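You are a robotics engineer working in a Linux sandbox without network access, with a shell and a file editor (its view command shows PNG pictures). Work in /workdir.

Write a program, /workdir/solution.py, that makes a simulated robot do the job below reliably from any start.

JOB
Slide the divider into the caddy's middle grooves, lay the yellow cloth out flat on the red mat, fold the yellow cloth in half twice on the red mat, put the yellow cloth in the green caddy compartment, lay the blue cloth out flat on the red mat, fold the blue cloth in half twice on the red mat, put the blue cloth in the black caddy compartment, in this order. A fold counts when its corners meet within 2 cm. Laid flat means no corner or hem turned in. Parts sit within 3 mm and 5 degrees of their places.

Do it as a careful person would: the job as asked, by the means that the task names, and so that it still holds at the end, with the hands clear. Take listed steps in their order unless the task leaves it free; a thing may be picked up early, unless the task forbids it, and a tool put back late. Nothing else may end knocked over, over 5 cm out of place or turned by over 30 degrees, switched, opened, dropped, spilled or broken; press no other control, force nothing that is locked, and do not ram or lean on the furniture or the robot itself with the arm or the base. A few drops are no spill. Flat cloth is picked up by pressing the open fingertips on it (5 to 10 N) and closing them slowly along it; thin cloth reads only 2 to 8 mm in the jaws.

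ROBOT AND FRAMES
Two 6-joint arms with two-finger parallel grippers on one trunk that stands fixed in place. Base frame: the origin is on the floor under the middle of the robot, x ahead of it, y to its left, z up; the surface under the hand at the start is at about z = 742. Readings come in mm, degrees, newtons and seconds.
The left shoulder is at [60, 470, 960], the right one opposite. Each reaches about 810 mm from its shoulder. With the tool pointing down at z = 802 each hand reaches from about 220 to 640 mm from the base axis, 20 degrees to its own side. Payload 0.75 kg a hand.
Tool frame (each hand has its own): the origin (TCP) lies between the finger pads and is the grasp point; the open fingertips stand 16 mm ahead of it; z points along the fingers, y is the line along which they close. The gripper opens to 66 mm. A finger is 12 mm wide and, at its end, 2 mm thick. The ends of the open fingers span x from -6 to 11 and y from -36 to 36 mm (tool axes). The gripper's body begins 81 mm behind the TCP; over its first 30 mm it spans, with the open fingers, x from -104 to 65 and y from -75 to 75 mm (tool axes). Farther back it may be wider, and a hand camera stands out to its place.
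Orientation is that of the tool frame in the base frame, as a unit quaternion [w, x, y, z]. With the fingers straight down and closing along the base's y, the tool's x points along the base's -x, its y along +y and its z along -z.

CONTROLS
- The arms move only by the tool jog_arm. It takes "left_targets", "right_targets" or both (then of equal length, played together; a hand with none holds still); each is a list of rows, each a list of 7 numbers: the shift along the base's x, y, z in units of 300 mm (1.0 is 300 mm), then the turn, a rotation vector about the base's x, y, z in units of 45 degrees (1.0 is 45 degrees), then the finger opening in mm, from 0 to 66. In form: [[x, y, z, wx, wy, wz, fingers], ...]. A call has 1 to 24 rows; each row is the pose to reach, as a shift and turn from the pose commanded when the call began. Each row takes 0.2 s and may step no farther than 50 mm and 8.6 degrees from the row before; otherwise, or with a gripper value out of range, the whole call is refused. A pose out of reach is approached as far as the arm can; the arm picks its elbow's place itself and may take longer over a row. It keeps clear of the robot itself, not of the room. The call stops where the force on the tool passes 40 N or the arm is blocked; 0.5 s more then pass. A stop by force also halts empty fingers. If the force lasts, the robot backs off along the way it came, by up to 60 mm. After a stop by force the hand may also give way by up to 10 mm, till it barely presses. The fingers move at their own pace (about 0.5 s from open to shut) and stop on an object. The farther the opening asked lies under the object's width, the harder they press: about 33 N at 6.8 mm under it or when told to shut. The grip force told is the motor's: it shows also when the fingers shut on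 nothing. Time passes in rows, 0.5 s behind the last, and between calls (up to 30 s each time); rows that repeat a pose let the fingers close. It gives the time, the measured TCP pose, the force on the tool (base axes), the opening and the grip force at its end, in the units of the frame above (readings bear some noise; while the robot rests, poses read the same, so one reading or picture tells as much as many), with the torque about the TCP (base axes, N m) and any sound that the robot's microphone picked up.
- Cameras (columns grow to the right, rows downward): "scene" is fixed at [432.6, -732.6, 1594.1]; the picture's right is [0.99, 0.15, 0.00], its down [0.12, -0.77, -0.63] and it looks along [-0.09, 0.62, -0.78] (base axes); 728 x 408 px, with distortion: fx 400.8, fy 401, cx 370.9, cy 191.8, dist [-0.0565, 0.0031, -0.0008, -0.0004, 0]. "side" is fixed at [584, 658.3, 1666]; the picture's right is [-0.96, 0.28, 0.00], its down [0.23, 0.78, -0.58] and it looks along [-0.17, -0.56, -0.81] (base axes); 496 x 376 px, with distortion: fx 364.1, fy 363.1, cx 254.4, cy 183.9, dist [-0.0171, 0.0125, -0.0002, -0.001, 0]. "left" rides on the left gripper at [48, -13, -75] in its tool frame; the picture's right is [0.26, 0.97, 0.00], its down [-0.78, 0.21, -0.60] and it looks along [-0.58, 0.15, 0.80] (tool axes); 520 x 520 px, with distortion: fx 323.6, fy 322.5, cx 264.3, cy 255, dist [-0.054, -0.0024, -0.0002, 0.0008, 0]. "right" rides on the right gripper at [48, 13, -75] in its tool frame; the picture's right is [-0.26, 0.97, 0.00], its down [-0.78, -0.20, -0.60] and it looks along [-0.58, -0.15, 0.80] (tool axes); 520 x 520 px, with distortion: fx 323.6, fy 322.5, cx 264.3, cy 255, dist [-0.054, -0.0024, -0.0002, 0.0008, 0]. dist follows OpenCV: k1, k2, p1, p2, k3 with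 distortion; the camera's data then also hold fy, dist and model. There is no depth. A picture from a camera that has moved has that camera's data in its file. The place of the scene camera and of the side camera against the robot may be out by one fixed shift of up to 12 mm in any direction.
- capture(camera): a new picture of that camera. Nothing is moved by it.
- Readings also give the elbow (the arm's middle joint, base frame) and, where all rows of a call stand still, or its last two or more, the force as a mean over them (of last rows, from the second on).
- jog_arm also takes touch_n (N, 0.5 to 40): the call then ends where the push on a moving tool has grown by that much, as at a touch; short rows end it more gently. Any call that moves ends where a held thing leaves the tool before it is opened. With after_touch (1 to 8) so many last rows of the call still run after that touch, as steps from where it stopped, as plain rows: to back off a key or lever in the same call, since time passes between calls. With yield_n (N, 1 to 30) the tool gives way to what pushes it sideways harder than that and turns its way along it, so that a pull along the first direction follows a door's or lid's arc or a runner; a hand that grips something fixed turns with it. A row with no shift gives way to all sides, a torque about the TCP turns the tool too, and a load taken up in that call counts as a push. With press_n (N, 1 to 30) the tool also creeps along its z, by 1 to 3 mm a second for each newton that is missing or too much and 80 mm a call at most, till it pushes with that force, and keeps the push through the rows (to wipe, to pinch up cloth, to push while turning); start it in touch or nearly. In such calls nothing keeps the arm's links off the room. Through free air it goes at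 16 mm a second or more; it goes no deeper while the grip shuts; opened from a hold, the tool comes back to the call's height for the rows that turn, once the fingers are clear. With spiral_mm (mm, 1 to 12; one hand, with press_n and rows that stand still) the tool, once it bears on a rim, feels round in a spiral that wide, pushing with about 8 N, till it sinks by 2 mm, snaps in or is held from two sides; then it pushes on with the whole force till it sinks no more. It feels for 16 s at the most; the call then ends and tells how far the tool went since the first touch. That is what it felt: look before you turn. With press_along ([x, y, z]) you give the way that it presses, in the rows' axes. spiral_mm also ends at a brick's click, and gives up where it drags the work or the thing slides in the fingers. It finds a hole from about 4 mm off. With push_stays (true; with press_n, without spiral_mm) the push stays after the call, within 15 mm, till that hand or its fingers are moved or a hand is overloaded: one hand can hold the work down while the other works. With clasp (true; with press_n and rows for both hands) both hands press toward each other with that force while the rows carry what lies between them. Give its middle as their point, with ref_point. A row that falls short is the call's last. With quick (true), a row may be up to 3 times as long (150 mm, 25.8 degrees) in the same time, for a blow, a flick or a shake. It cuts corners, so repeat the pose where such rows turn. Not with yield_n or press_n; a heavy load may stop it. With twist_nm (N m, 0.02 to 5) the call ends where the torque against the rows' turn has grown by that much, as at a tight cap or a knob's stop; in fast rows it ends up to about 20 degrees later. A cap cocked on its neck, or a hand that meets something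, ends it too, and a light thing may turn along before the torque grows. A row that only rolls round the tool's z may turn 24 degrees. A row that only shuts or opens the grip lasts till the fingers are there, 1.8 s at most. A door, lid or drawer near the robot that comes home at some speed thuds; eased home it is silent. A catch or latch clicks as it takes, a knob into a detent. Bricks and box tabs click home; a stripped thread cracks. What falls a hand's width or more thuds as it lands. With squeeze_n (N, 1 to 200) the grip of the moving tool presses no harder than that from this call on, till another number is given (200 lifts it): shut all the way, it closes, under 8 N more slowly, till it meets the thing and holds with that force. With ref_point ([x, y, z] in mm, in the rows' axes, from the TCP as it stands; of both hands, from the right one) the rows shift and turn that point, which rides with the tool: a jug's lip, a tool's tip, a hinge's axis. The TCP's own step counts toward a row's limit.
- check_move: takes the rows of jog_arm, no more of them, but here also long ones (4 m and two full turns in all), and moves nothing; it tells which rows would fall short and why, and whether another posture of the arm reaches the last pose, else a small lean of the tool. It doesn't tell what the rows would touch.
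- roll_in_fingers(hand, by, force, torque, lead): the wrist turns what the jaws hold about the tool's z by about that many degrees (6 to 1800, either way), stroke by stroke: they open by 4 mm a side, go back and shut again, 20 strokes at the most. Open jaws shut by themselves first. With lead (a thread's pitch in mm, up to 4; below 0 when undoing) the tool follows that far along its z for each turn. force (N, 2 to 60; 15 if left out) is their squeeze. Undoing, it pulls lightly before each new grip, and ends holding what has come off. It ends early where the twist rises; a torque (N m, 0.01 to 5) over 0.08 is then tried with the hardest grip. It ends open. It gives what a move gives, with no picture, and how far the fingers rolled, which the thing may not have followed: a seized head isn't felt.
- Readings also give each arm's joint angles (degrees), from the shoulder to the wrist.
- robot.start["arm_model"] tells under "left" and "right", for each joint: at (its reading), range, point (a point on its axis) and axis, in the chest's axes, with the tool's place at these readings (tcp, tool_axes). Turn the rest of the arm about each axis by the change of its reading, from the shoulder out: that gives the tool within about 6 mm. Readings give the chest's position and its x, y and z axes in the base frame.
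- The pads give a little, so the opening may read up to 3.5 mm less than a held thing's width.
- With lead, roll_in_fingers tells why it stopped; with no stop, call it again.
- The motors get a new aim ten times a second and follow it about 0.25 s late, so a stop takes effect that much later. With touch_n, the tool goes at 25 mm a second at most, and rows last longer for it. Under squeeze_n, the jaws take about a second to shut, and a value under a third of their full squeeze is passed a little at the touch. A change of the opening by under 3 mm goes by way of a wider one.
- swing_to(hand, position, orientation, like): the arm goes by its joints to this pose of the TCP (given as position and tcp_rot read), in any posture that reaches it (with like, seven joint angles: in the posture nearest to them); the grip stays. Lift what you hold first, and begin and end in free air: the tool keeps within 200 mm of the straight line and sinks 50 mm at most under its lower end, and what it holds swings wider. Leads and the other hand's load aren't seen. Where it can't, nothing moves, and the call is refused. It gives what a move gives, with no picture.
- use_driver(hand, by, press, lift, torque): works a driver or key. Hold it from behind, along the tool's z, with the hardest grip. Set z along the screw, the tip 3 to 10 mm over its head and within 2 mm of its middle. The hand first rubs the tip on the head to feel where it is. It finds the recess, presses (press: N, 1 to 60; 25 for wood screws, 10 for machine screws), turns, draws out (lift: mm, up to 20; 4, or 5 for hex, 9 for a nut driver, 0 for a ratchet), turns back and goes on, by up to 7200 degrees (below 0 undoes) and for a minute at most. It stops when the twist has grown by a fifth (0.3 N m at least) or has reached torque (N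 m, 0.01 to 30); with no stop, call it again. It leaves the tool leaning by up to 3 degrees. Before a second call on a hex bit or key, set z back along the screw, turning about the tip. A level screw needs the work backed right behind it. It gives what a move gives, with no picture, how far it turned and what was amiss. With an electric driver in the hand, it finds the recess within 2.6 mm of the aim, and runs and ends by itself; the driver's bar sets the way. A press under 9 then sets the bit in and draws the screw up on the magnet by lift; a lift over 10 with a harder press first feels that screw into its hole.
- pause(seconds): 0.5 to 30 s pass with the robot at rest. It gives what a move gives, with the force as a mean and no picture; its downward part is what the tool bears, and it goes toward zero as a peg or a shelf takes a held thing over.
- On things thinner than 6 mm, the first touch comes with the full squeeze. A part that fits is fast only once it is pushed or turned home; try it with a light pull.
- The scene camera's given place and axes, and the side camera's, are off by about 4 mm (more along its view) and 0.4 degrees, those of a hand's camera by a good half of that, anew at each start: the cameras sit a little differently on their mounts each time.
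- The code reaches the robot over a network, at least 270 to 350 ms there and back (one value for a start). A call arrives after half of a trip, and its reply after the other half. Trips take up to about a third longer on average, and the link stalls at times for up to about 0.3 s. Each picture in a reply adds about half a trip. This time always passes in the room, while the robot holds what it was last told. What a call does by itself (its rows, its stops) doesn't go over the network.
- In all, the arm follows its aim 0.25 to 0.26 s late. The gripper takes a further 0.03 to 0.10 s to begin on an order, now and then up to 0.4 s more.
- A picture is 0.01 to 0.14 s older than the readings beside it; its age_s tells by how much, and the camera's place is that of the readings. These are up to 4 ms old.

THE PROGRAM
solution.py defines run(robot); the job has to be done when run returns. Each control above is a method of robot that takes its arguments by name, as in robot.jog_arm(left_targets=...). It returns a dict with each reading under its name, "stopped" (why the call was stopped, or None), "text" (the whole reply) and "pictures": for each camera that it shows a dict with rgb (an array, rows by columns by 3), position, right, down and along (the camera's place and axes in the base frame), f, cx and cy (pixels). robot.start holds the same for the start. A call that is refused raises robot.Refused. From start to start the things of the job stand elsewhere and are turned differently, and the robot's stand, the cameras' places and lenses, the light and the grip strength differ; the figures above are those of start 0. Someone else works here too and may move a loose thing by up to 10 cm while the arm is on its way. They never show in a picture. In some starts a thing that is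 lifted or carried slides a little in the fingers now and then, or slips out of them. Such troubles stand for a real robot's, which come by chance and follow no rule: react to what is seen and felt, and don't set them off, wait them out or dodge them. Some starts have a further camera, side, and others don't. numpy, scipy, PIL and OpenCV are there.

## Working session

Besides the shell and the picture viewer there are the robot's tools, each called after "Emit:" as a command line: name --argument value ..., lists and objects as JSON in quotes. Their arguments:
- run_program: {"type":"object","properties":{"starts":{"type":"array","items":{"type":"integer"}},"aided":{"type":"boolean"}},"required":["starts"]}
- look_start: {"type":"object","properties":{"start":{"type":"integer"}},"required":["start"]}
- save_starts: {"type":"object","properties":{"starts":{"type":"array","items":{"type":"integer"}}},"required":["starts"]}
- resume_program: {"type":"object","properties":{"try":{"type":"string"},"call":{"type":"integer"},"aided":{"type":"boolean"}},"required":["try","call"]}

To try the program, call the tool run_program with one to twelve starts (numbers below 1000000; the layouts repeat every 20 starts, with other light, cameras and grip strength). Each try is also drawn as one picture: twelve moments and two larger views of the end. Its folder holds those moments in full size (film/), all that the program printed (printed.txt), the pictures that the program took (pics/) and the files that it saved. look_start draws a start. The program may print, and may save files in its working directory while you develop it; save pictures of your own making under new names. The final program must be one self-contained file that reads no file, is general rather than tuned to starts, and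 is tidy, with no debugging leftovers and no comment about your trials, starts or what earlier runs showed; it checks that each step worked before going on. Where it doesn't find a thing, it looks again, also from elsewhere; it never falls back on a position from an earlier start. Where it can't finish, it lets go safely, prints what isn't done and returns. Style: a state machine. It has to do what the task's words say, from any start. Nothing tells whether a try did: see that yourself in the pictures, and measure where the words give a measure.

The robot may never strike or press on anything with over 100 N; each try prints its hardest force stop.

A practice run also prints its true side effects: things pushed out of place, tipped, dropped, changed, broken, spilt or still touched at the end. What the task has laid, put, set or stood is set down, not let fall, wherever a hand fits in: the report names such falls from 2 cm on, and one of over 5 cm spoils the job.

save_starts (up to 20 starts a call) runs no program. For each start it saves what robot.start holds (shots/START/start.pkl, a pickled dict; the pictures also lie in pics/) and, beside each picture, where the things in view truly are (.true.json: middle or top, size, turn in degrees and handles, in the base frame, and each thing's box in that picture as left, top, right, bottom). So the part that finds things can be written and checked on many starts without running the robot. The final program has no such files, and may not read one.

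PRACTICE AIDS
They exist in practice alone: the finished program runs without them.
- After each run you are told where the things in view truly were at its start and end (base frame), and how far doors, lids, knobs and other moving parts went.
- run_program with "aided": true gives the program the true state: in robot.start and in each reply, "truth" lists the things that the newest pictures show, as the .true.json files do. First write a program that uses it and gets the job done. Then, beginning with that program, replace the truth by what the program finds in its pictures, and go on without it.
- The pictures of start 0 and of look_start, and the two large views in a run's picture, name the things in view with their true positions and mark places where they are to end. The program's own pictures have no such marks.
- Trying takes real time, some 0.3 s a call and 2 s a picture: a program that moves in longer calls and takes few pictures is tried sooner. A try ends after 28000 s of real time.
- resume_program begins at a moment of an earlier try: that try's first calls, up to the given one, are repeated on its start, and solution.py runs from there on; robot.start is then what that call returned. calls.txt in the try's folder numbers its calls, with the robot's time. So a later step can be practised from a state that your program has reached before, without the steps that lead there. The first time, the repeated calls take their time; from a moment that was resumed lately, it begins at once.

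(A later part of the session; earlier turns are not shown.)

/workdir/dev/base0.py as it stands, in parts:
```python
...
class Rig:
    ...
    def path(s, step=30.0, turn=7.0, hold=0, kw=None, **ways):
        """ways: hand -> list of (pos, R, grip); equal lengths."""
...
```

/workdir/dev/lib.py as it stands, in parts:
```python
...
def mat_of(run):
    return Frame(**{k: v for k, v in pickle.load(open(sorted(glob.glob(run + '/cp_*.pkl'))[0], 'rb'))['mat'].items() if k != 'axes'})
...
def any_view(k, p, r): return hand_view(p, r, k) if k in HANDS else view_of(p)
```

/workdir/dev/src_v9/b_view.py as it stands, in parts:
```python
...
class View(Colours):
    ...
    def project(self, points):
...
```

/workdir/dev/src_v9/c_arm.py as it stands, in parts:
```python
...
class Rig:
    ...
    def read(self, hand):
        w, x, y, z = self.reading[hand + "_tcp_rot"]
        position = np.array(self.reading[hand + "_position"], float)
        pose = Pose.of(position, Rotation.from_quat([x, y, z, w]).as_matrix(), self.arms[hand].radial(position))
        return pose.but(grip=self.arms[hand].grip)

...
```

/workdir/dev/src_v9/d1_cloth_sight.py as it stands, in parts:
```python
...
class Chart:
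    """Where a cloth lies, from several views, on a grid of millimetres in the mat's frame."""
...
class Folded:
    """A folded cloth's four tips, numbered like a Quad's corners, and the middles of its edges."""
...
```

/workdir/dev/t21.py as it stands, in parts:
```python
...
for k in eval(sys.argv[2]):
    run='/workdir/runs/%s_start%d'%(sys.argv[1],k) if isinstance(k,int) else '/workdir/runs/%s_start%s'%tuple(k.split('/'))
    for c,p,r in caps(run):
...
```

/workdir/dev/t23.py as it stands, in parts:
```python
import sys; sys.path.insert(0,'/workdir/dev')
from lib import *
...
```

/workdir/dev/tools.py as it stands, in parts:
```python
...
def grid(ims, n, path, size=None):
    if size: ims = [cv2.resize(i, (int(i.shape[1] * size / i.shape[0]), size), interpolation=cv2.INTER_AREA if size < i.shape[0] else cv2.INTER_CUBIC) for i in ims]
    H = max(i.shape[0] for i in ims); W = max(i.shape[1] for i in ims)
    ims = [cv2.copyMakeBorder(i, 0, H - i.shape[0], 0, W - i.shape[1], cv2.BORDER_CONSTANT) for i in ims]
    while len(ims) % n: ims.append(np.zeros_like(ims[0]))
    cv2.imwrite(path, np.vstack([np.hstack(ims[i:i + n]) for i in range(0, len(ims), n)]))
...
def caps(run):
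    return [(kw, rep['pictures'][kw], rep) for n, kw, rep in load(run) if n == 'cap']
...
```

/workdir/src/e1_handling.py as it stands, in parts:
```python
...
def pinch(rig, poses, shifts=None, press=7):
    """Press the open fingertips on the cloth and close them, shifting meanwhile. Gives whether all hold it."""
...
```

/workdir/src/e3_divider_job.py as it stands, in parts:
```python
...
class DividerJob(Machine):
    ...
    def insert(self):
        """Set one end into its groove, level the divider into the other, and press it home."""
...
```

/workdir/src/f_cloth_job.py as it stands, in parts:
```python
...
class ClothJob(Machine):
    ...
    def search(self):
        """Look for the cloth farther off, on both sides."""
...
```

View /workdir/pics/o.png

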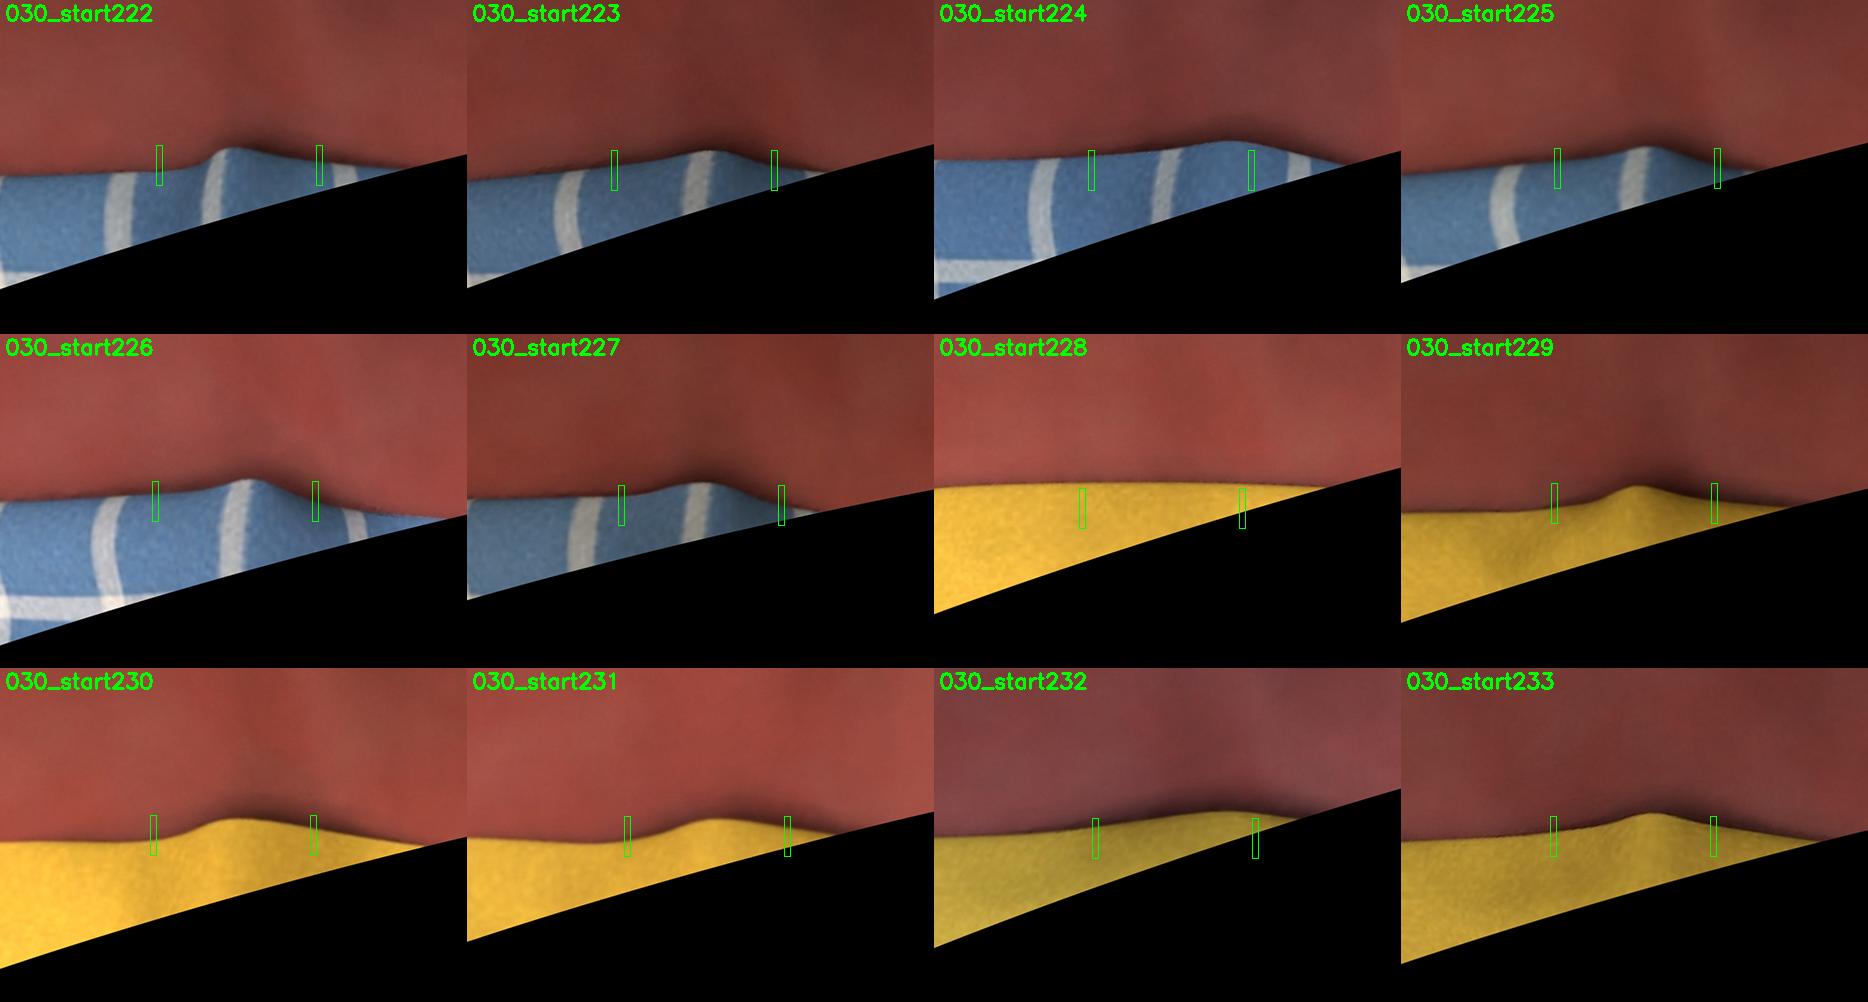

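```bash
cd /workdir/runs; python3 - <<'EOF'
import re
for r in ['030_start%d'%k for k in (222,225,226,227,228,229,230,232,233)]+['029_start%d'%k for k in (210,219,220)]:
    T=open(r+'/trace.txt').read().split('\n'); out=[]
    for n in range(1,4):
        st=('take_packet%d' if r[:3]=='030' else 'stow%d')%n
        seq=[re.search(r'o([\d.]+) g(\d+)',l).groups() for l in T if re.search(':'+st+r' pinch.pinch t',l)]
        after=[re.search(r'o([\d.]+) g(\d+)',l).groups() for l in T if re.search(':(relay%d|stow%d) +t'%(n,n),l)][:1]
        note=[re.sub(r'.*-> (\w+).*real=\d+ ',r'\1',l) for l in T if l.startswith('==') and ':'+st+' ' in l]
        if seq: out.append('%s %s >%s'%(note[0][:22],' '.join('/'.join(s) for s in seq),' '.join('/'.join(s) for s in after)))
    print(r[-3:],' || '.join(out))
EOF
grep -E "fold_twice1 lay" 030_start225/trace.txt | sed -E 's/ +/ /g' | cut -c1-250; for k in 222 226 229 232; do grep -E "(take_hem1|fold_once1).* pinch_surely.pinch.pinch |fold_once.pinch_surely.pinch.pinch " 030_start$k/trace.txt | grep -oE " o[0-9.]+ g[0-9]+" | tr '\n' ' '; echo; done
```

```text
222 stow (36, 5, 7, 1, 2.7 2.7/32 >2.5/31 || stow (36, 2.5, 5, 1, 2 5.7/10 6.3/0 2.5/31 >2.5/30 || stow (27, 4, 3, 1, 2.8 3.3/8 2.8/32 >
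225 stow (36, 2.5, 5, 0, 3 7.3/3 7.3/3 3.0/18 >3.0/19 || check_twice (27, 4, 3, 2.3/25 >2.3/25 || stow (27, 4, 3, 0, 2.5 2.5/25 >2.3/25
226 stow (27, 4, 3, 1, 2.8 6.5/9 2.8/31 >2.7/31 || stow (36, 5, 7, 1, 2.5 6.8/9 7.5/0 2.5/22 >2.5/21 || stow (36, 2.5, 5, 1, 2 2.4/31 >
227 stow (27, 4, 3, 1, 3.0 7.4/6 7.4/6 3.0/26 >2.8/26 || stow (36, 5, 7, 1, 3.2 7.1/13 7.1/12 3.2/26 >2.7/26 || check_twice (36, 2.5,  7.2/5 7.2/5 4.4/9 2.3/26 >2.4/24
228 check_twice (36, 5, 7, 1.9/20 >2.1/20 || check_twice (36, 5, 7, 1.6/18 >2.6/20 || check_twice (36, 5, 7, 1.9/15 2.4/8 1.7/20 >
229 stow (36, 5, 7, 0, 4.8 4.8/20 >3.2/16 || stow (36, 2.5, 5, 0, 9 7.9/25 7.9/25 9.2/19 9.0/19 >7.4/15 || stow (27, 4, 3, 0, 2.2 5.2/4 2.2/33 >1.9/33
230 stow (36, 2.5, 5, 1, 2 2.8/29 >2.5/28 || check_twice  0.0/20 >2.3/29 || check_twice (27, 4, 3, 6.1/4 4.1/7 1.9/29 >
232 stow (27, 4, 3, 0, 3.4 3.4/27 >2.7/27 || stow (36, 5, 7, 0, 3.4 9.1/11 9.1/11 6.4/14 3.4/27 >3.0/27 || stow (36, 2.5, 5, 0, 2 8.2/24 8.2/24 2.6/26 >
233 check_twice  0.0/26 > || check_twice (27, 4, 3, 3.7/4 1.8/33 > || check_twice (27, 4, 3, 1.8/33 >
210 check_stowed  3.9/6 1.9/21 >48.7/0
219 check_stowed  3.0/22 >48.5/0
220 check_stowed  7.5/6 7.5/6 2.7/32 >48.3/0
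#196 b:fold_twice1 lay t=398.4 n13 | l tip[246. 31.3 889.2] aim[246. 31.1 900.9] yaw88 lean[ -1. -15.] F[ 5. -9. -0.] o2.0 g11 | r tip[ 254.3 -113.1 909.4] aim[ 246. -115.2 900.9] yaw89 lean[ 1. 16.] F[ 4. 7. -1.] o1.8 g24
#197 b:fold_twice1 lay t=401.5 n11 | l tip[455.6 30.8 754.6] aim[466. 32.2 753.2] yaw88 lean[ -9. -18.] F[-11. 6. 3.] o2.3 g12 | r tip[ 456.6 -114.3 754.3] aim[ 465.8 -116.2 753. ] yaw88 lean[-10. 16.] F[-8. -4. 2.] o1.8 g25
 o1.6 g32  o1.8 g26  o1.7 g32 
 o23.4 g0  o23.3 g0  o1.8 g31  o2.0 g31  o23.9 g0  o1.5 g31 
 o15.7 g0  o15.7 g0  o1.9 g28  o1.8 g26  o4.0 g4  o1.4 g33 
 o7.9 g0  o8.0 g0  o2.2 g15  o2.2 g16  o1.8 g27 
```

```bash
cd /workdir/dev; cat > t24.py <<'EOF'
import sys; sys.path.insert(0,'/workdir/dev')
from lib import *
import re
# world-fixed ortho views of the packet: "run/start:state,state" ... 
ims=[]
for a in sys.argv[3:]:
    r,sts=a.split('@'); run='/workdir/runs/%s_start%s'%tuple(r.split('/')); C=caps(run); mid=None
    for st in sts.split(','):
        top=[e for e in C if re.search(st+' see',e[2]['tag'])]
        if mid is None: mid=Chart(mat_of(run),'yellow' if top[0][2]['tag'][0]=='y' else 'blue',[any_view(*e) for e in top]).middle
        for e in top:
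            if e[0]!='right': continue
            v=any_view(*e); g=np.stack(np.meshgrid(np.arange(110,-110,-0.5),np.arange(110,-110,-0.5),indexing='ij'),-1)+mid
            px=v.project(np.c_[g.reshape(-1,2),np.full(g.size//2,747)]).astype(np.float32).reshape(*g.shape[:2],2)
            im=cv2.remap(v.rgb[:,:,::-1].copy(),px,None,cv2.INTER_CUBIC)
            for k in range(20,440,40): cv2.line(im,(0,k),(12,k),(255,255,255),1); cv2.line(im,(428,k),(440,k),(255,255,255),1)
            cv2.putText(im,r+' '+st,(15,20),0,0.6,(0,255,0),2); ims.append(im)
grid(ims,int(sys.argv[1]),'/workdir/pics/o.png',int(sys.argv[2]))
EOF
rm -f ../pics/o.png; python t24.py 4 400 030/228@check_twice1,check_twice2,check_twice3,check_twice4 030/233@check_twice1,check_twice2 030/227@check_twice3,check_twice4 030/225@check_twice2,check_twice3 030/232@check_twice1,check_twice2
```

```text
Traceback (most recent call last):
  File "/workdir/dev/t24.py", line 10, in <module>
    if mid is None: mid=Chart(mat_of(run),'yellow' if top[0][2]['tag'][0]=='y' else 'blue',[any_view(*e) for e in top]).middle
                                                      ~~~^^^
IndexError: list index out of range
```

View /workdir/pics/o.png

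```text
The path /workdir/pics/o.png does not exist. Please provide a valid path.
```

```bash
cd /workdir/dev; sed -i "s/re.search(st+' see'/re.search(st+' .*see'/" t24.py; python t24.py 4 400 030/228@check_twice1,check_twice2,check_twice3,check_twice4 030/233@check_twice1,check_twice2 030/227@check_twice3,check_twice4 030/225@check_twice2,check_twice3 030/232@check_twice1,check_twice2
```

```text
[ WARN:0@3.422] global loadsave.cpp:1063 imwrite_ Unsupported depth image for selected encoder is fallbacked to CV_8U.
```

View /workdir/pics/o.png

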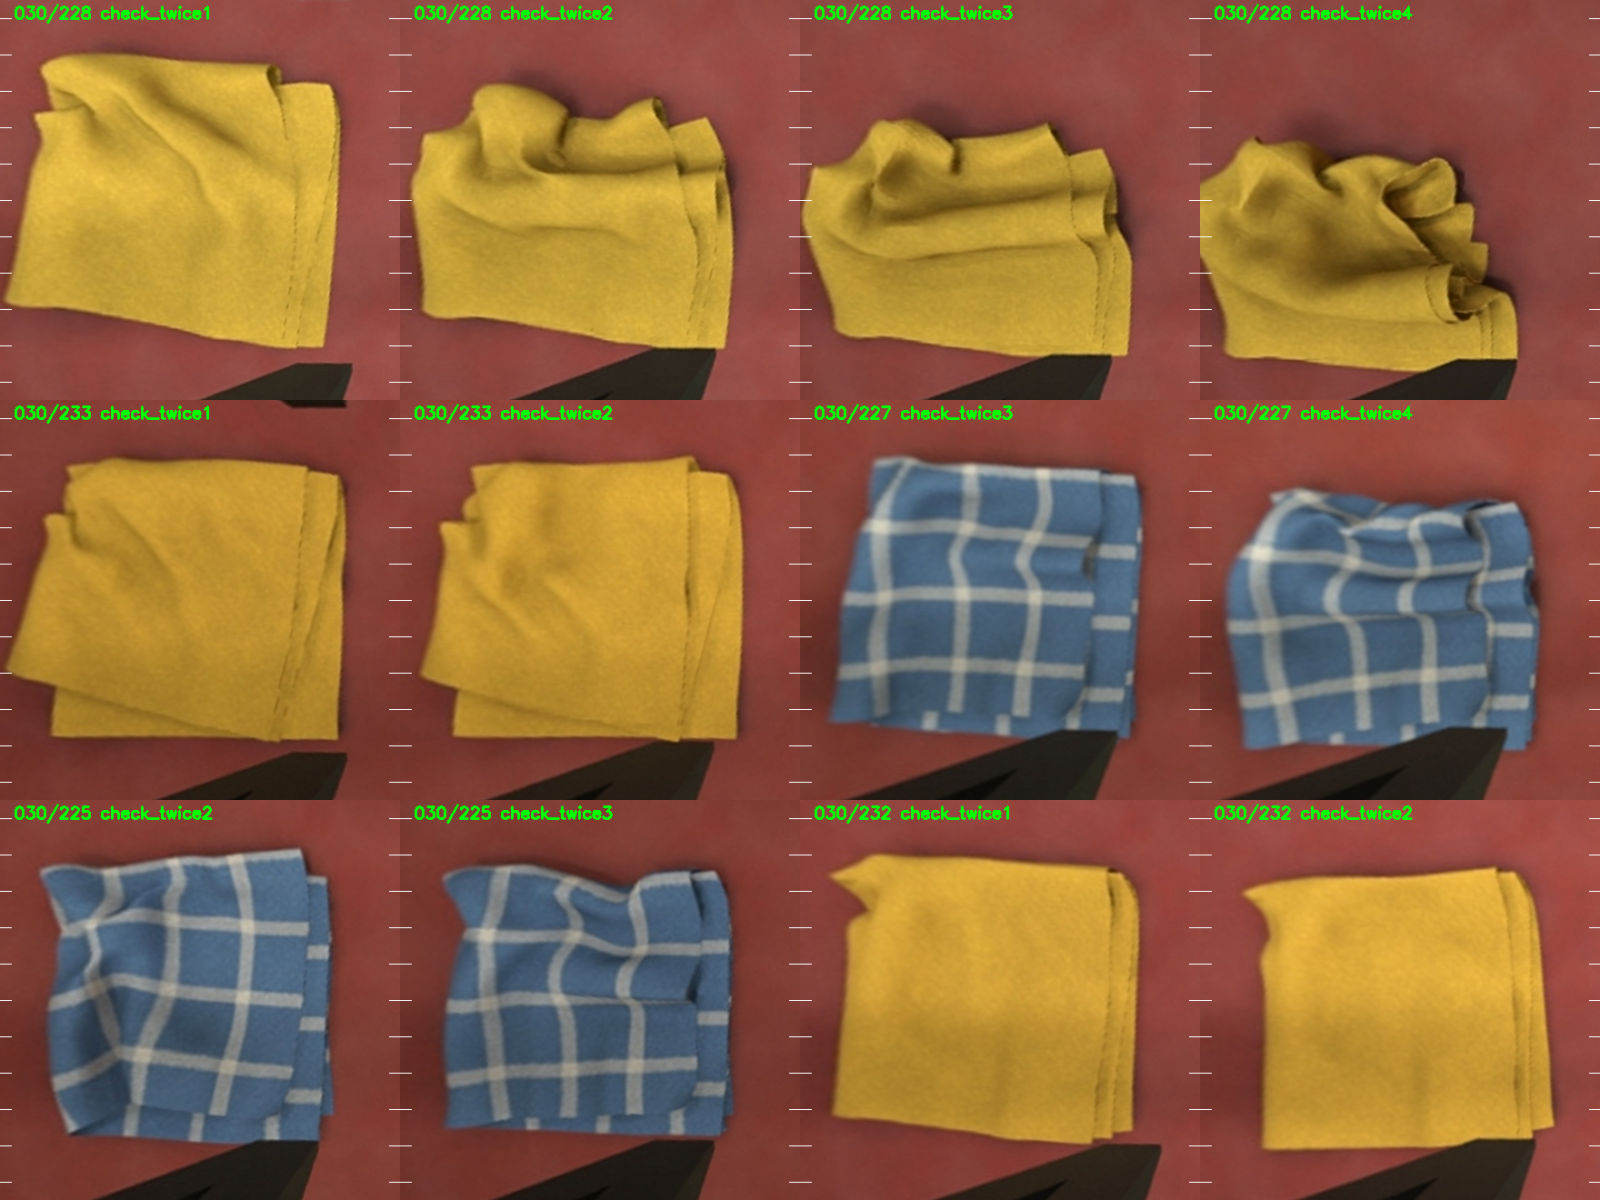

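```bash
cd /workdir/dev; sed -n '/^class Colours/,/^def /p' ../src/b_view.py | head -110; cat > mk_hems.py <<'EOF'
import sys; sys.path.insert(0,'/workdir/dev')
from lib import *
import re, pickle, glob
# collect the packet views of a run into one pickle
out=[]
for run in sorted(glob.glob('/workdir/runs/%s_start*'%sys.argv[1])):
    C=caps(run); mat=mat_of(run)
    for t in dict.fromkeys(r['tag'].split()[0] for c,p,r in C if re.search('check_twice[123] .*closeup',r['tag'])):
        col='yellow' if t[0]=='y' else 'blue'
        es=[e for e in C if e[2]['tag'].startswith(t+' ')]
        ch=Chart(mat,col,[any_view(*e) for e in es if 'closeup' not in e[2]['tag']]); F=Folded(ch)
        if ch.area>18500: out.append(dict(name=run[-3:]+t[0]+t[-1],col=col,tips=F.tips,es=[(c,p,dict(tag=r['tag'],reading={k:v for k,v in r['reading'].items() if k!='pictures'})) for c,p,r in es if c=='right']))
pickle.dump(out,open('/tmp/hems%s.pkl'%sys.argv[1],'wb')); print(len(out))
EOF
python mk_hems.py 030
```

```text
class Colours:
    """Log ratios of red and of blue to green, and the brightness."""

    def __init__(self, red, blue, bright):
        self.red, self.blue, self.bright = red, blue, bright

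    def is_mat(self):
        return (self.red > 0.42) & (self.blue > -0.26) & (self.blue < 0.2) & (self.bright > 38)

    def is_shaded_mat(self):
        return (self.red > 0.58) & (self.blue > -0.42) & (self.blue < 0.12)

    def is_table(self):
        return (np.abs(self.red) < 0.16) & (np.abs(self.blue) < 0.14) & (self.bright > 72)

    def is_yellow(self):
        return (self.blue < -0.8) & (self.red < 0.55) & (self.red > 0.05) & (self.bright > 35)

    def is_blue(self):
        return (self.blue > 0.13) & (self.red < -0.08) & (self.bright > 34)

    def is_green(self):
        return (self.red < -0.17) & (self.blue < -0.1) & (self.bright > 35)

    def is_brown(self, low, high):
        """Whether the hue lies in a range, on a scale from red at 0 to yellow at 1."""
        red, blue = np.exp(self.red), np.exp(self.blue)
        hue = (1 - blue) / np.maximum(red - blue, 1e-3)
        return (hue > low) & (hue < high) & (self.red - self.blue > 0.3) & (self.bright > 30)


class View(Colours):
    """A picture, its camera's pose, and its colours freed of the camera's cast."""

    MAT_TINT = np.array([0.70, -0.04])

    def __init__(self, picture, cast=None):
        self.rgb = np.asarray(picture["rgb"]).astype(np.float32)
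        self.height, self.width = self.rgb.shape[:2]
        self.position = np.array(picture["position"], float)
        axes = np.array([picture["right"], picture["down"], picture["along"]], float)
        self.axes = Rotation.from_matrix(axes).as_matrix()
        self.focal = np.array([picture["f"], picture.get("fy", picture["f"])], float)
        self.centre = np.array([picture["cx"], picture["cy"]], float)
        self.dist = np.array(picture.get("dist", np.zeros(5)), float)
        smooth = cv2.GaussianBlur(self.rgb, (0, 0), 0.8) + 2.0
        tint = np.log(smooth[..., [0, 2]] / smooth[..., [1]])
        mat = (tint[..., 0] > 0.48) & (np.abs(tint[..., 1] + 0.12) < 0.22) & (smooth[..., 0] > 60)
        self.cast = np.median(tint[mat], axis=0) - self.MAT_TINT if cast is None and mat.sum() > 3000 else cast
        tint -= (0.03, -0.08) if self.cast is None else self.cast
        super().__init__(tint[..., 0], tint[..., 1], smooth.max(axis=2))
        self.clear = np.pad(np.ones((self.height - 6, self.width - 6), np.uint8), 3)

    def project(self, points):
        local = (np.atleast_2d(points) - self.position) @ self.axes.T
        depth = np.maximum(local[:, 2], 1.0)
        x, y = local[:, 0] / depth, local[:, 1] / depth
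        k1, k2, p1, p2, k3 = self.dist
        r2 = np.minimum(x * x + y * y, 3.0)
        radial = 1 + r2 * (k1 + r2 * (k2 + r2 * k3))
        u = x * radial + 2 * p1 * x * y + p2 * (r2 + 2 * x * x)
        v = y * radial + p1 * (r2 + 2 * y * y) + 2 * p2 * x * y
        pixels = np.c_[u, v] * self.focal + self.centre
        pixels[(local[:, 2] < 1.0) | (r2 >= 3.0)] = -1e4
        return pixels

    def local_rays(self, pixels):
        matrix = np.array([[self.focal[0], 0, self.centre[0]], [0, self.focal[1], self.centre[1]], [0, 0, 1]])
        flat = cv2.undistortPoints(np.asarray(pixels, float).reshape(-1, 1, 2), matrix, self.dist).reshape(-1, 2)
        return np.c_[flat, np.ones(len(flat))]

    def on_plane(self, pixels, z):
        rays = self.local_rays(pixels) @ self.axes
        reach = (z - self.position[2]) / np.minimum(rays[:, 2], -1e-3)
        return self.position[:2] + rays[:, :2] * reach[:, None]

    def inside(self, pixels, margin=0):
        return ((pixels >= margin) & (pixels <= [self.width - 1 - margin, self.height - 1 - margin])).all(axis=-1)

    def sample(self, image, pixels):
        pixels = np.asarray(pixels, float)
        return ndimage.map_coordinates(image, [pixels[..., 1], pixels[..., 0]], order=1, mode="nearest")

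    def correct(self, shift, turned, pivot):
        """Move the camera with a rigid motion about a pivot."""
        self.position = pivot + shift + turned @ (self.position - pivot)
        self.axes = self.axes @ turned.T

    def colours_at(self, points):
        """The colours seen at a grid of points, black where the picture does not show them."""
        pixels = self.project(points.reshape(-1, 3)).astype(np.float32).reshape(*points.shape[:2], 2)
        return Colours(*(cv2.remap(layer.astype(np.float32), pixels, None, cv2.INTER_LINEAR)
                         for layer in (self.red, self.blue, self.bright * self.clear)))

    def blank_out(self, points):
        """Disregard the part of the picture that a convex body with these corners covers."""
        local = (points - self.position) @ self.axes.T
        pixels = local[:, :2] / np.maximum(local[:, 2:], 3) * self.focal + self.centre
        cv2.fillConvexPoly(self.clear, cv2.convexHull(np.clip(pixels, -3000, 3000).astype(np.int32)), 0)

    def edge_offsets(self, pixels, outward):
        """How far outward from these pixels, to a fraction, one colour gives way to another."""
        steps = np.arange(-3.5, 3.6, 0.5)
        line = pixels[:, None] + steps[None, :, None] * outward[:, None]
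        colours = np.stack([self.sample(self.rgb[..., k], line) for k in range(3)], axis=-1)
        inner = colours[:, :2].mean(axis=1, keepdims=True)
        change = colours[:, -2:].mean(axis=1, keepdims=True) - inner
        share = ((colours - inner) * change).sum(axis=-1) / np.maximum((change ** 2).sum(axis=-1), 100)
        return steps[-1] + 0.25 - 0.5 * np.clip(share, 0, 1).sum(axis=1)

24
```

```bash
cd /workdir; ls; wc -l src/*; cat src/e1_handling.py
```

```text
__pycache__
dev
pics
runs
shots
solution.py
src
start0
   83 src/a_geometry.py
  231 src/b_view.py
  337 src/c_arm.py
  165 src/d1_cloth_sight.py
  136 src/d2_wood_sight.py
  206 src/e1_handling.py
   20 src/e2_machine.py
  191 src/e3_divider_job.py
  576 src/f_cloth_job.py
   59 src/g_job.py
 2004 total


# ---------------------------------------------------------------- pinching and laying cloth

CLOTH = 296.0
PINCH = 48.0
DOWN = [0, 0, -1]


def pinch_at(rig, hand, xy, closing, opening, turn_by=0.0, z=MAT_Z):
    """The pose for a pinch there that leaves the wrist room to turn by so much, or None."""
    arm = rig.arms[hand]
    liked = arm.radial(xy) - np.clip(turn_by / 2, -70, 70)
    off = wrap(heading(closing) + 90 - liked, 180)
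    for yaw in (liked + off, liked + off - math.copysign(180, off)):
        pose = arm.leaning(at(xy, z + 1), yaw, level=True, grip=opening)
        if pose and arm.within_turn(xy, yaw) == yaw and (
                not rig.holds(OTHER[hand]) or rig.clearance({hand: pose}) > 5):
            return pose
    return None


def tilted(pose, way, degrees):
    """The pose with the fingertip on that side lower than the other."""
    closing = unit(pose.matrix[:2, 1])
    return pose.but(lean=pose.lean - degrees * closing * np.sign(closing @ way)).with_tip_at(pose.tip)


def edge_pinch(rig, hand, edge, inward, bite, tilt, turn_by=0.0):
    """A pinch with one fingertip on the mat, which takes all the layers at an edge, or None."""
    opening = bite + 13
    pose = pinch_at(rig, hand, edge + inward * (bite - opening / 2), inward, opening, turn_by)
    if pose is None:
        return None
    arm, pose = rig.arms[hand], tilted(pose, -inward, tilt)
    way = left_of(inward) * np.sign(left_of(inward) @ toward(arm.radial(edge)))
    return pose.but(lean=pose.lean + (arm.least_lean(arm.read_of(pose), way, 20) or 0) * way).with_tip_at(pose.tip)


def corner_pinch(rig, hand, corner, closing, opening, turn_by, depth=12.0):
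    """A pinch so deep inside a corner, along a hem or the diagonal, as near to a direction as the arm can do it."""
    angle = math.radians(np.clip(corner.angle, 20, 170))
    choices = [(corner.tip + corner.inward * depth * min(1 / math.sin(angle / 2), 2.0), corner.inward)]
    for k, hem in enumerate(corner.edges):
        inside = left_of(hem) * (1 - 2 * k)
        choices.append((corner.tip + depth * inside + hem * (depth + np.clip(depth / math.tan(angle), 0, 18)), hem))
    poses = (pinch_at(rig, hand, outer + way * opening / 2, way, opening, turn_by)
             for outer, way in sorted(choices, key=lambda choice: -abs(choice[1] @ closing)))
    return next((pose for pose in poses if pose is not None), None)


def viewing(pose):
    """The pose drawn back so that its camera sees the place of the pinch."""
    return pose.but(by=pose.matrix @ [25, 0, -115])


def apart(rig, poses, free=HANDS):
    """Two hands' poses, the free ones leaning about their level fingertips until the grippers are clear of each other."""
    for lean in range(0, 32, 2):
        leaning = dict(poses)
        for hand in free:
            pose, way = poses[hand], toward(poses[hand].yaw)
            way = way * np.sign(way @ (poses[OTHER[hand]].tip - pose.tip)[:2])
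            leaning[hand] = pose.but(lean=pose.lean + lean * way).with_tip_at(pose.tip)
        if rig.clearance(leaning) > 18:
            break
    return leaning


def line_pinch(rig, hand, spot, inward, camera_inside=False):
    """A pinch across a line at one of its ends, or None."""
    arm, tip = rig.arms[hand], at(spot, MAT_Z + 1)
    pose = Pose(tip, heading(inward) + 180 * camera_inside, grip=PINCH).with_tip_at(tip)
    lean = arm.least_lean(arm.read_of(pose), inward, 38)
    if lean is None:
        return None
    return pose.but(lean=(lean + min(lean, 2)) * inward).with_tip_at(tip + at(inward, 0.3) * min(lean, 5))


def touch_down(rig, poses, slopes=None, heights=(38, 19, 0)):
    """Glide the fingertips onto the cloth. No joint turns back on the way, so each stretch makes up for the last one's lag."""
    outs = {hand: toward(rig.arms[hand].radial(pose.tip)) for hand, pose in poses.items()}
    slopes = slopes or {hand: 0.3 * (out + SIDE[hand] * left_of(out)) for hand, out in outs.items()}
    for height in heights:
        ways = {hand: [pose.but(by=at(height * slopes[hand], height))] for hand, pose in poses.items()}
        if height == heights[0]:
            ways = {hand: [way[0].but(by=at(22 * unit(slopes[hand]), 52))] + way for hand, way in ways.items()}
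        if rig.move(ways, step=30 if height == heights[0] else 7):
            return False
        if any(length((rig.pose(hand).tip - way[-1].tip)[:2]) > 20 for hand, way in ways.items()):
            return False
    return True


def lift_off(rig, hands, height=70):
    rig.move({hand: rig.pose(hand).but(by=height * UP) for hand in hands})


def pressed_lag(rig, hand, shift):
    """By how much pressing fingertips stay behind in a shift: only the turn of the whole arm lags."""
    sideways = toward(rig.arms[hand].radial(rig.pose(hand).position) + 90)
    return 14 * sideways * np.clip(sideways @ shift / 6, -1, 1)


def wiping(rig, hand, spot, shift):
    """The pose of shut fingertips at a spot, from which they can slide by a shift, or None."""
    outermost = max(spot, spot + shift, key=lambda xy: length(xy - rig.arms[hand].shoulder[:2]))
    pose = rig.arms[hand].leaning(at(outermost, MAT_Z + 1), -SIDE[hand] * 60, grip=3.0)
    return pose and pose.with_tip_at(at(spot, MAT_Z + 1))


def sweep(rig, poses, shifts, rest=3):
    """Press the fingertips on the cloth and slide them, which takes its top layer along."""
    if None in poses.values():
        return
    if touch_down(rig, poses):
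        count = max(math.ceil(max(map(length, shifts.values())) / 9), 4)
        steps = [(0, 0)] * rest + [(k / count, min(k / 2, 1)) for k in range(1, count + 1)] + [(1, 1), (1, 0.3)]
        rig.jog({hand: [rig.read(hand).but(by=at(share * shift + lead * pressed_lag(rig, hand, shift), 0))
                        for share, lead in steps] for hand, shift in shifts.items()}, press_n=4, press_along=DOWN)
    lift_off(rig, poses)


V = dict(bite=36, tilt=5, press=7, keep=0, shift=0)


def pinch(rig, poses, shifts=None, press=7):
    """Press the open fingertips on the cloth and close them, shifting meanwhile. Gives whether all hold it."""
    if not touch_down(rig, poses):
        return False
    rows = {}
    for hand, pose in poses.items():
        shift = (shifts or {}).get(hand, np.zeros(2))
        lag = pressed_lag(rig, hand, shift)
        rows[hand] = [rig.read(hand).but(grip=pose.grip * (1 - share), by=at(share * shift + min(3 * share, 1) * lag, 0))
                      for share in np.r_[np.zeros(6), np.arange(1, 7) / 6, 1, 1]]
    rig.jog(rows, press_n=press, press_along=DOWN, squeeze_n=40)
    if any(rig.opening(hand) > 7 for hand in poses):
        rig.jog({hand: [rig.read(hand)] * 2 for hand in poses}, press_n=7, press_along=DOWN)
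    for _ in range(2):
        slack = [hand for hand in poses if rig.opening(hand) > (5 if rig.squeeze(hand) > 15 else 0.6)]
        if slack:
            rig.jog({hand: [rig.read(hand).but(grip=grip) for grip in (rig.opening(hand) + 1.5, 0, 0)] for hand in slack})
    return all(map(rig.holds, poses))


def unpinch(rig, shifts, opening):
    """Open the fingers while they press and slide, which draws the pinched ridge flat, and lift them."""
    shares = (0, 0, 0.2, 0.4, 0.6, 0.8, 1, 1)
    rig.jog({hand: [rig.read(hand).but(grip=opening * share, by=at(shift * share, 0)) for share in shares]
             for hand, shift in shifts.items()}, press_n=6, press_along=DOWN)
    lift_off(rig, shifts, 50)


def lay(rig, end, chord, span, hang, travel, tilt=0.0, tilt_out=0.0):
    """Let the cloth hang between both hands, and lay it down by drawing it along to an end.

    The line from the right hand to the left turns to the heading chord. A travel above zero goes
    to the left of that line. The hem lands on a gentle slope, so that it trails. Gives whether
    both hands still hold.
    """
    now = {hand: rig.pose(hand) for hand in HANDS}
    line = (now["left"].tip - now["right"].tip)[:2]
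    middle = now["right"].tip[:2] + line / 2
    turn_by = wrap(chord - heading(line))
    path = travel * toward(chord + 90)
    start = end - path

    def poses(spot, height, turned, gap, tilted):
        pair = {}
        for hand, arm in rig.arms.items():
            tip = at(spot + SIDE[hand] * toward(heading(line) + turned * turn_by) * gap / 2, MAT_Z + height)
            back = tilted * tilt * unit(path) * (1 if path @ toward(arm.radial(tip)) < 0 else tilt_out)
            pair[hand] = Pose(tip, arm.within_turn(tip, now[hand].yaw + turned * turn_by), -back, 0).with_tip_at(tip)
        return apart(rig, pair)

    rise = [(middle, 100, 0.1, np.clip(length(line), span - 25, span) - 6, 0), ((middle + start) / 2, hang + 60, 0.7, span - 8, 0),
            (start, hang + 35, 1, span - 6, 0)]
    landed = 1 - (hang - 50) / abs(travel)
    fall = [(start + share * path, height, 1, span - 4, share) for share, height in ((landed, hang - 40), (1, 7 + hang / 30))]
    for stations, step, rest in ((rise, 40, 2), (fall, 20 + hang / 18, 0)):
        pairs = [poses(*station) for station in stations]
        stopped = rig.move({hand: [pair[hand] for pair in pairs] for hand in HANDS}, step, rest)
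        if stopped or not all(map(rig.holds, HANDS)):
            return False
    return True


def shake(rig, hand):
    """Shake the folds out of a hanging cloth."""
    now = rig.read(hand)
    rig.jog({hand: [now.but(by=height * UP) for height in (80, 80, -40, 80, 80, -40, 80, 80, -40, 80, 0, 0)]}, quick=True)


def let_go(rig, hands, opening, z=MAT_Z + 4, away=(0.0, 0.0)):
    """Bring the fingertips down to a height, open them, and draw them out of the cloth."""
    ways = {}
    for hand in hands:
        now = rig.pose(hand)
        upright = now.but(lean=(0, 0)) if now.tip[2] > z + 60 and rig.clearance({}) > 90 else now
        down = upright.with_tip_at(at(now.tip, min(z, now.tip[2])))
        opened = down.but(grip=opening)
        ways[hand] = [down, opened, opened, opened.but(by=at(away, 0) - 20 * down.matrix[:, 2]),
                      opened.but(by=at(away, 30) - 45 * down.matrix[:, 2])]
    if ways and rig.move(ways, step=36):
        rig.jog({hand: [rig.read(hand).but(grip=opening, by=height * UP) for height in (0, 0, 0, 25, 50)] for hand in hands})
```

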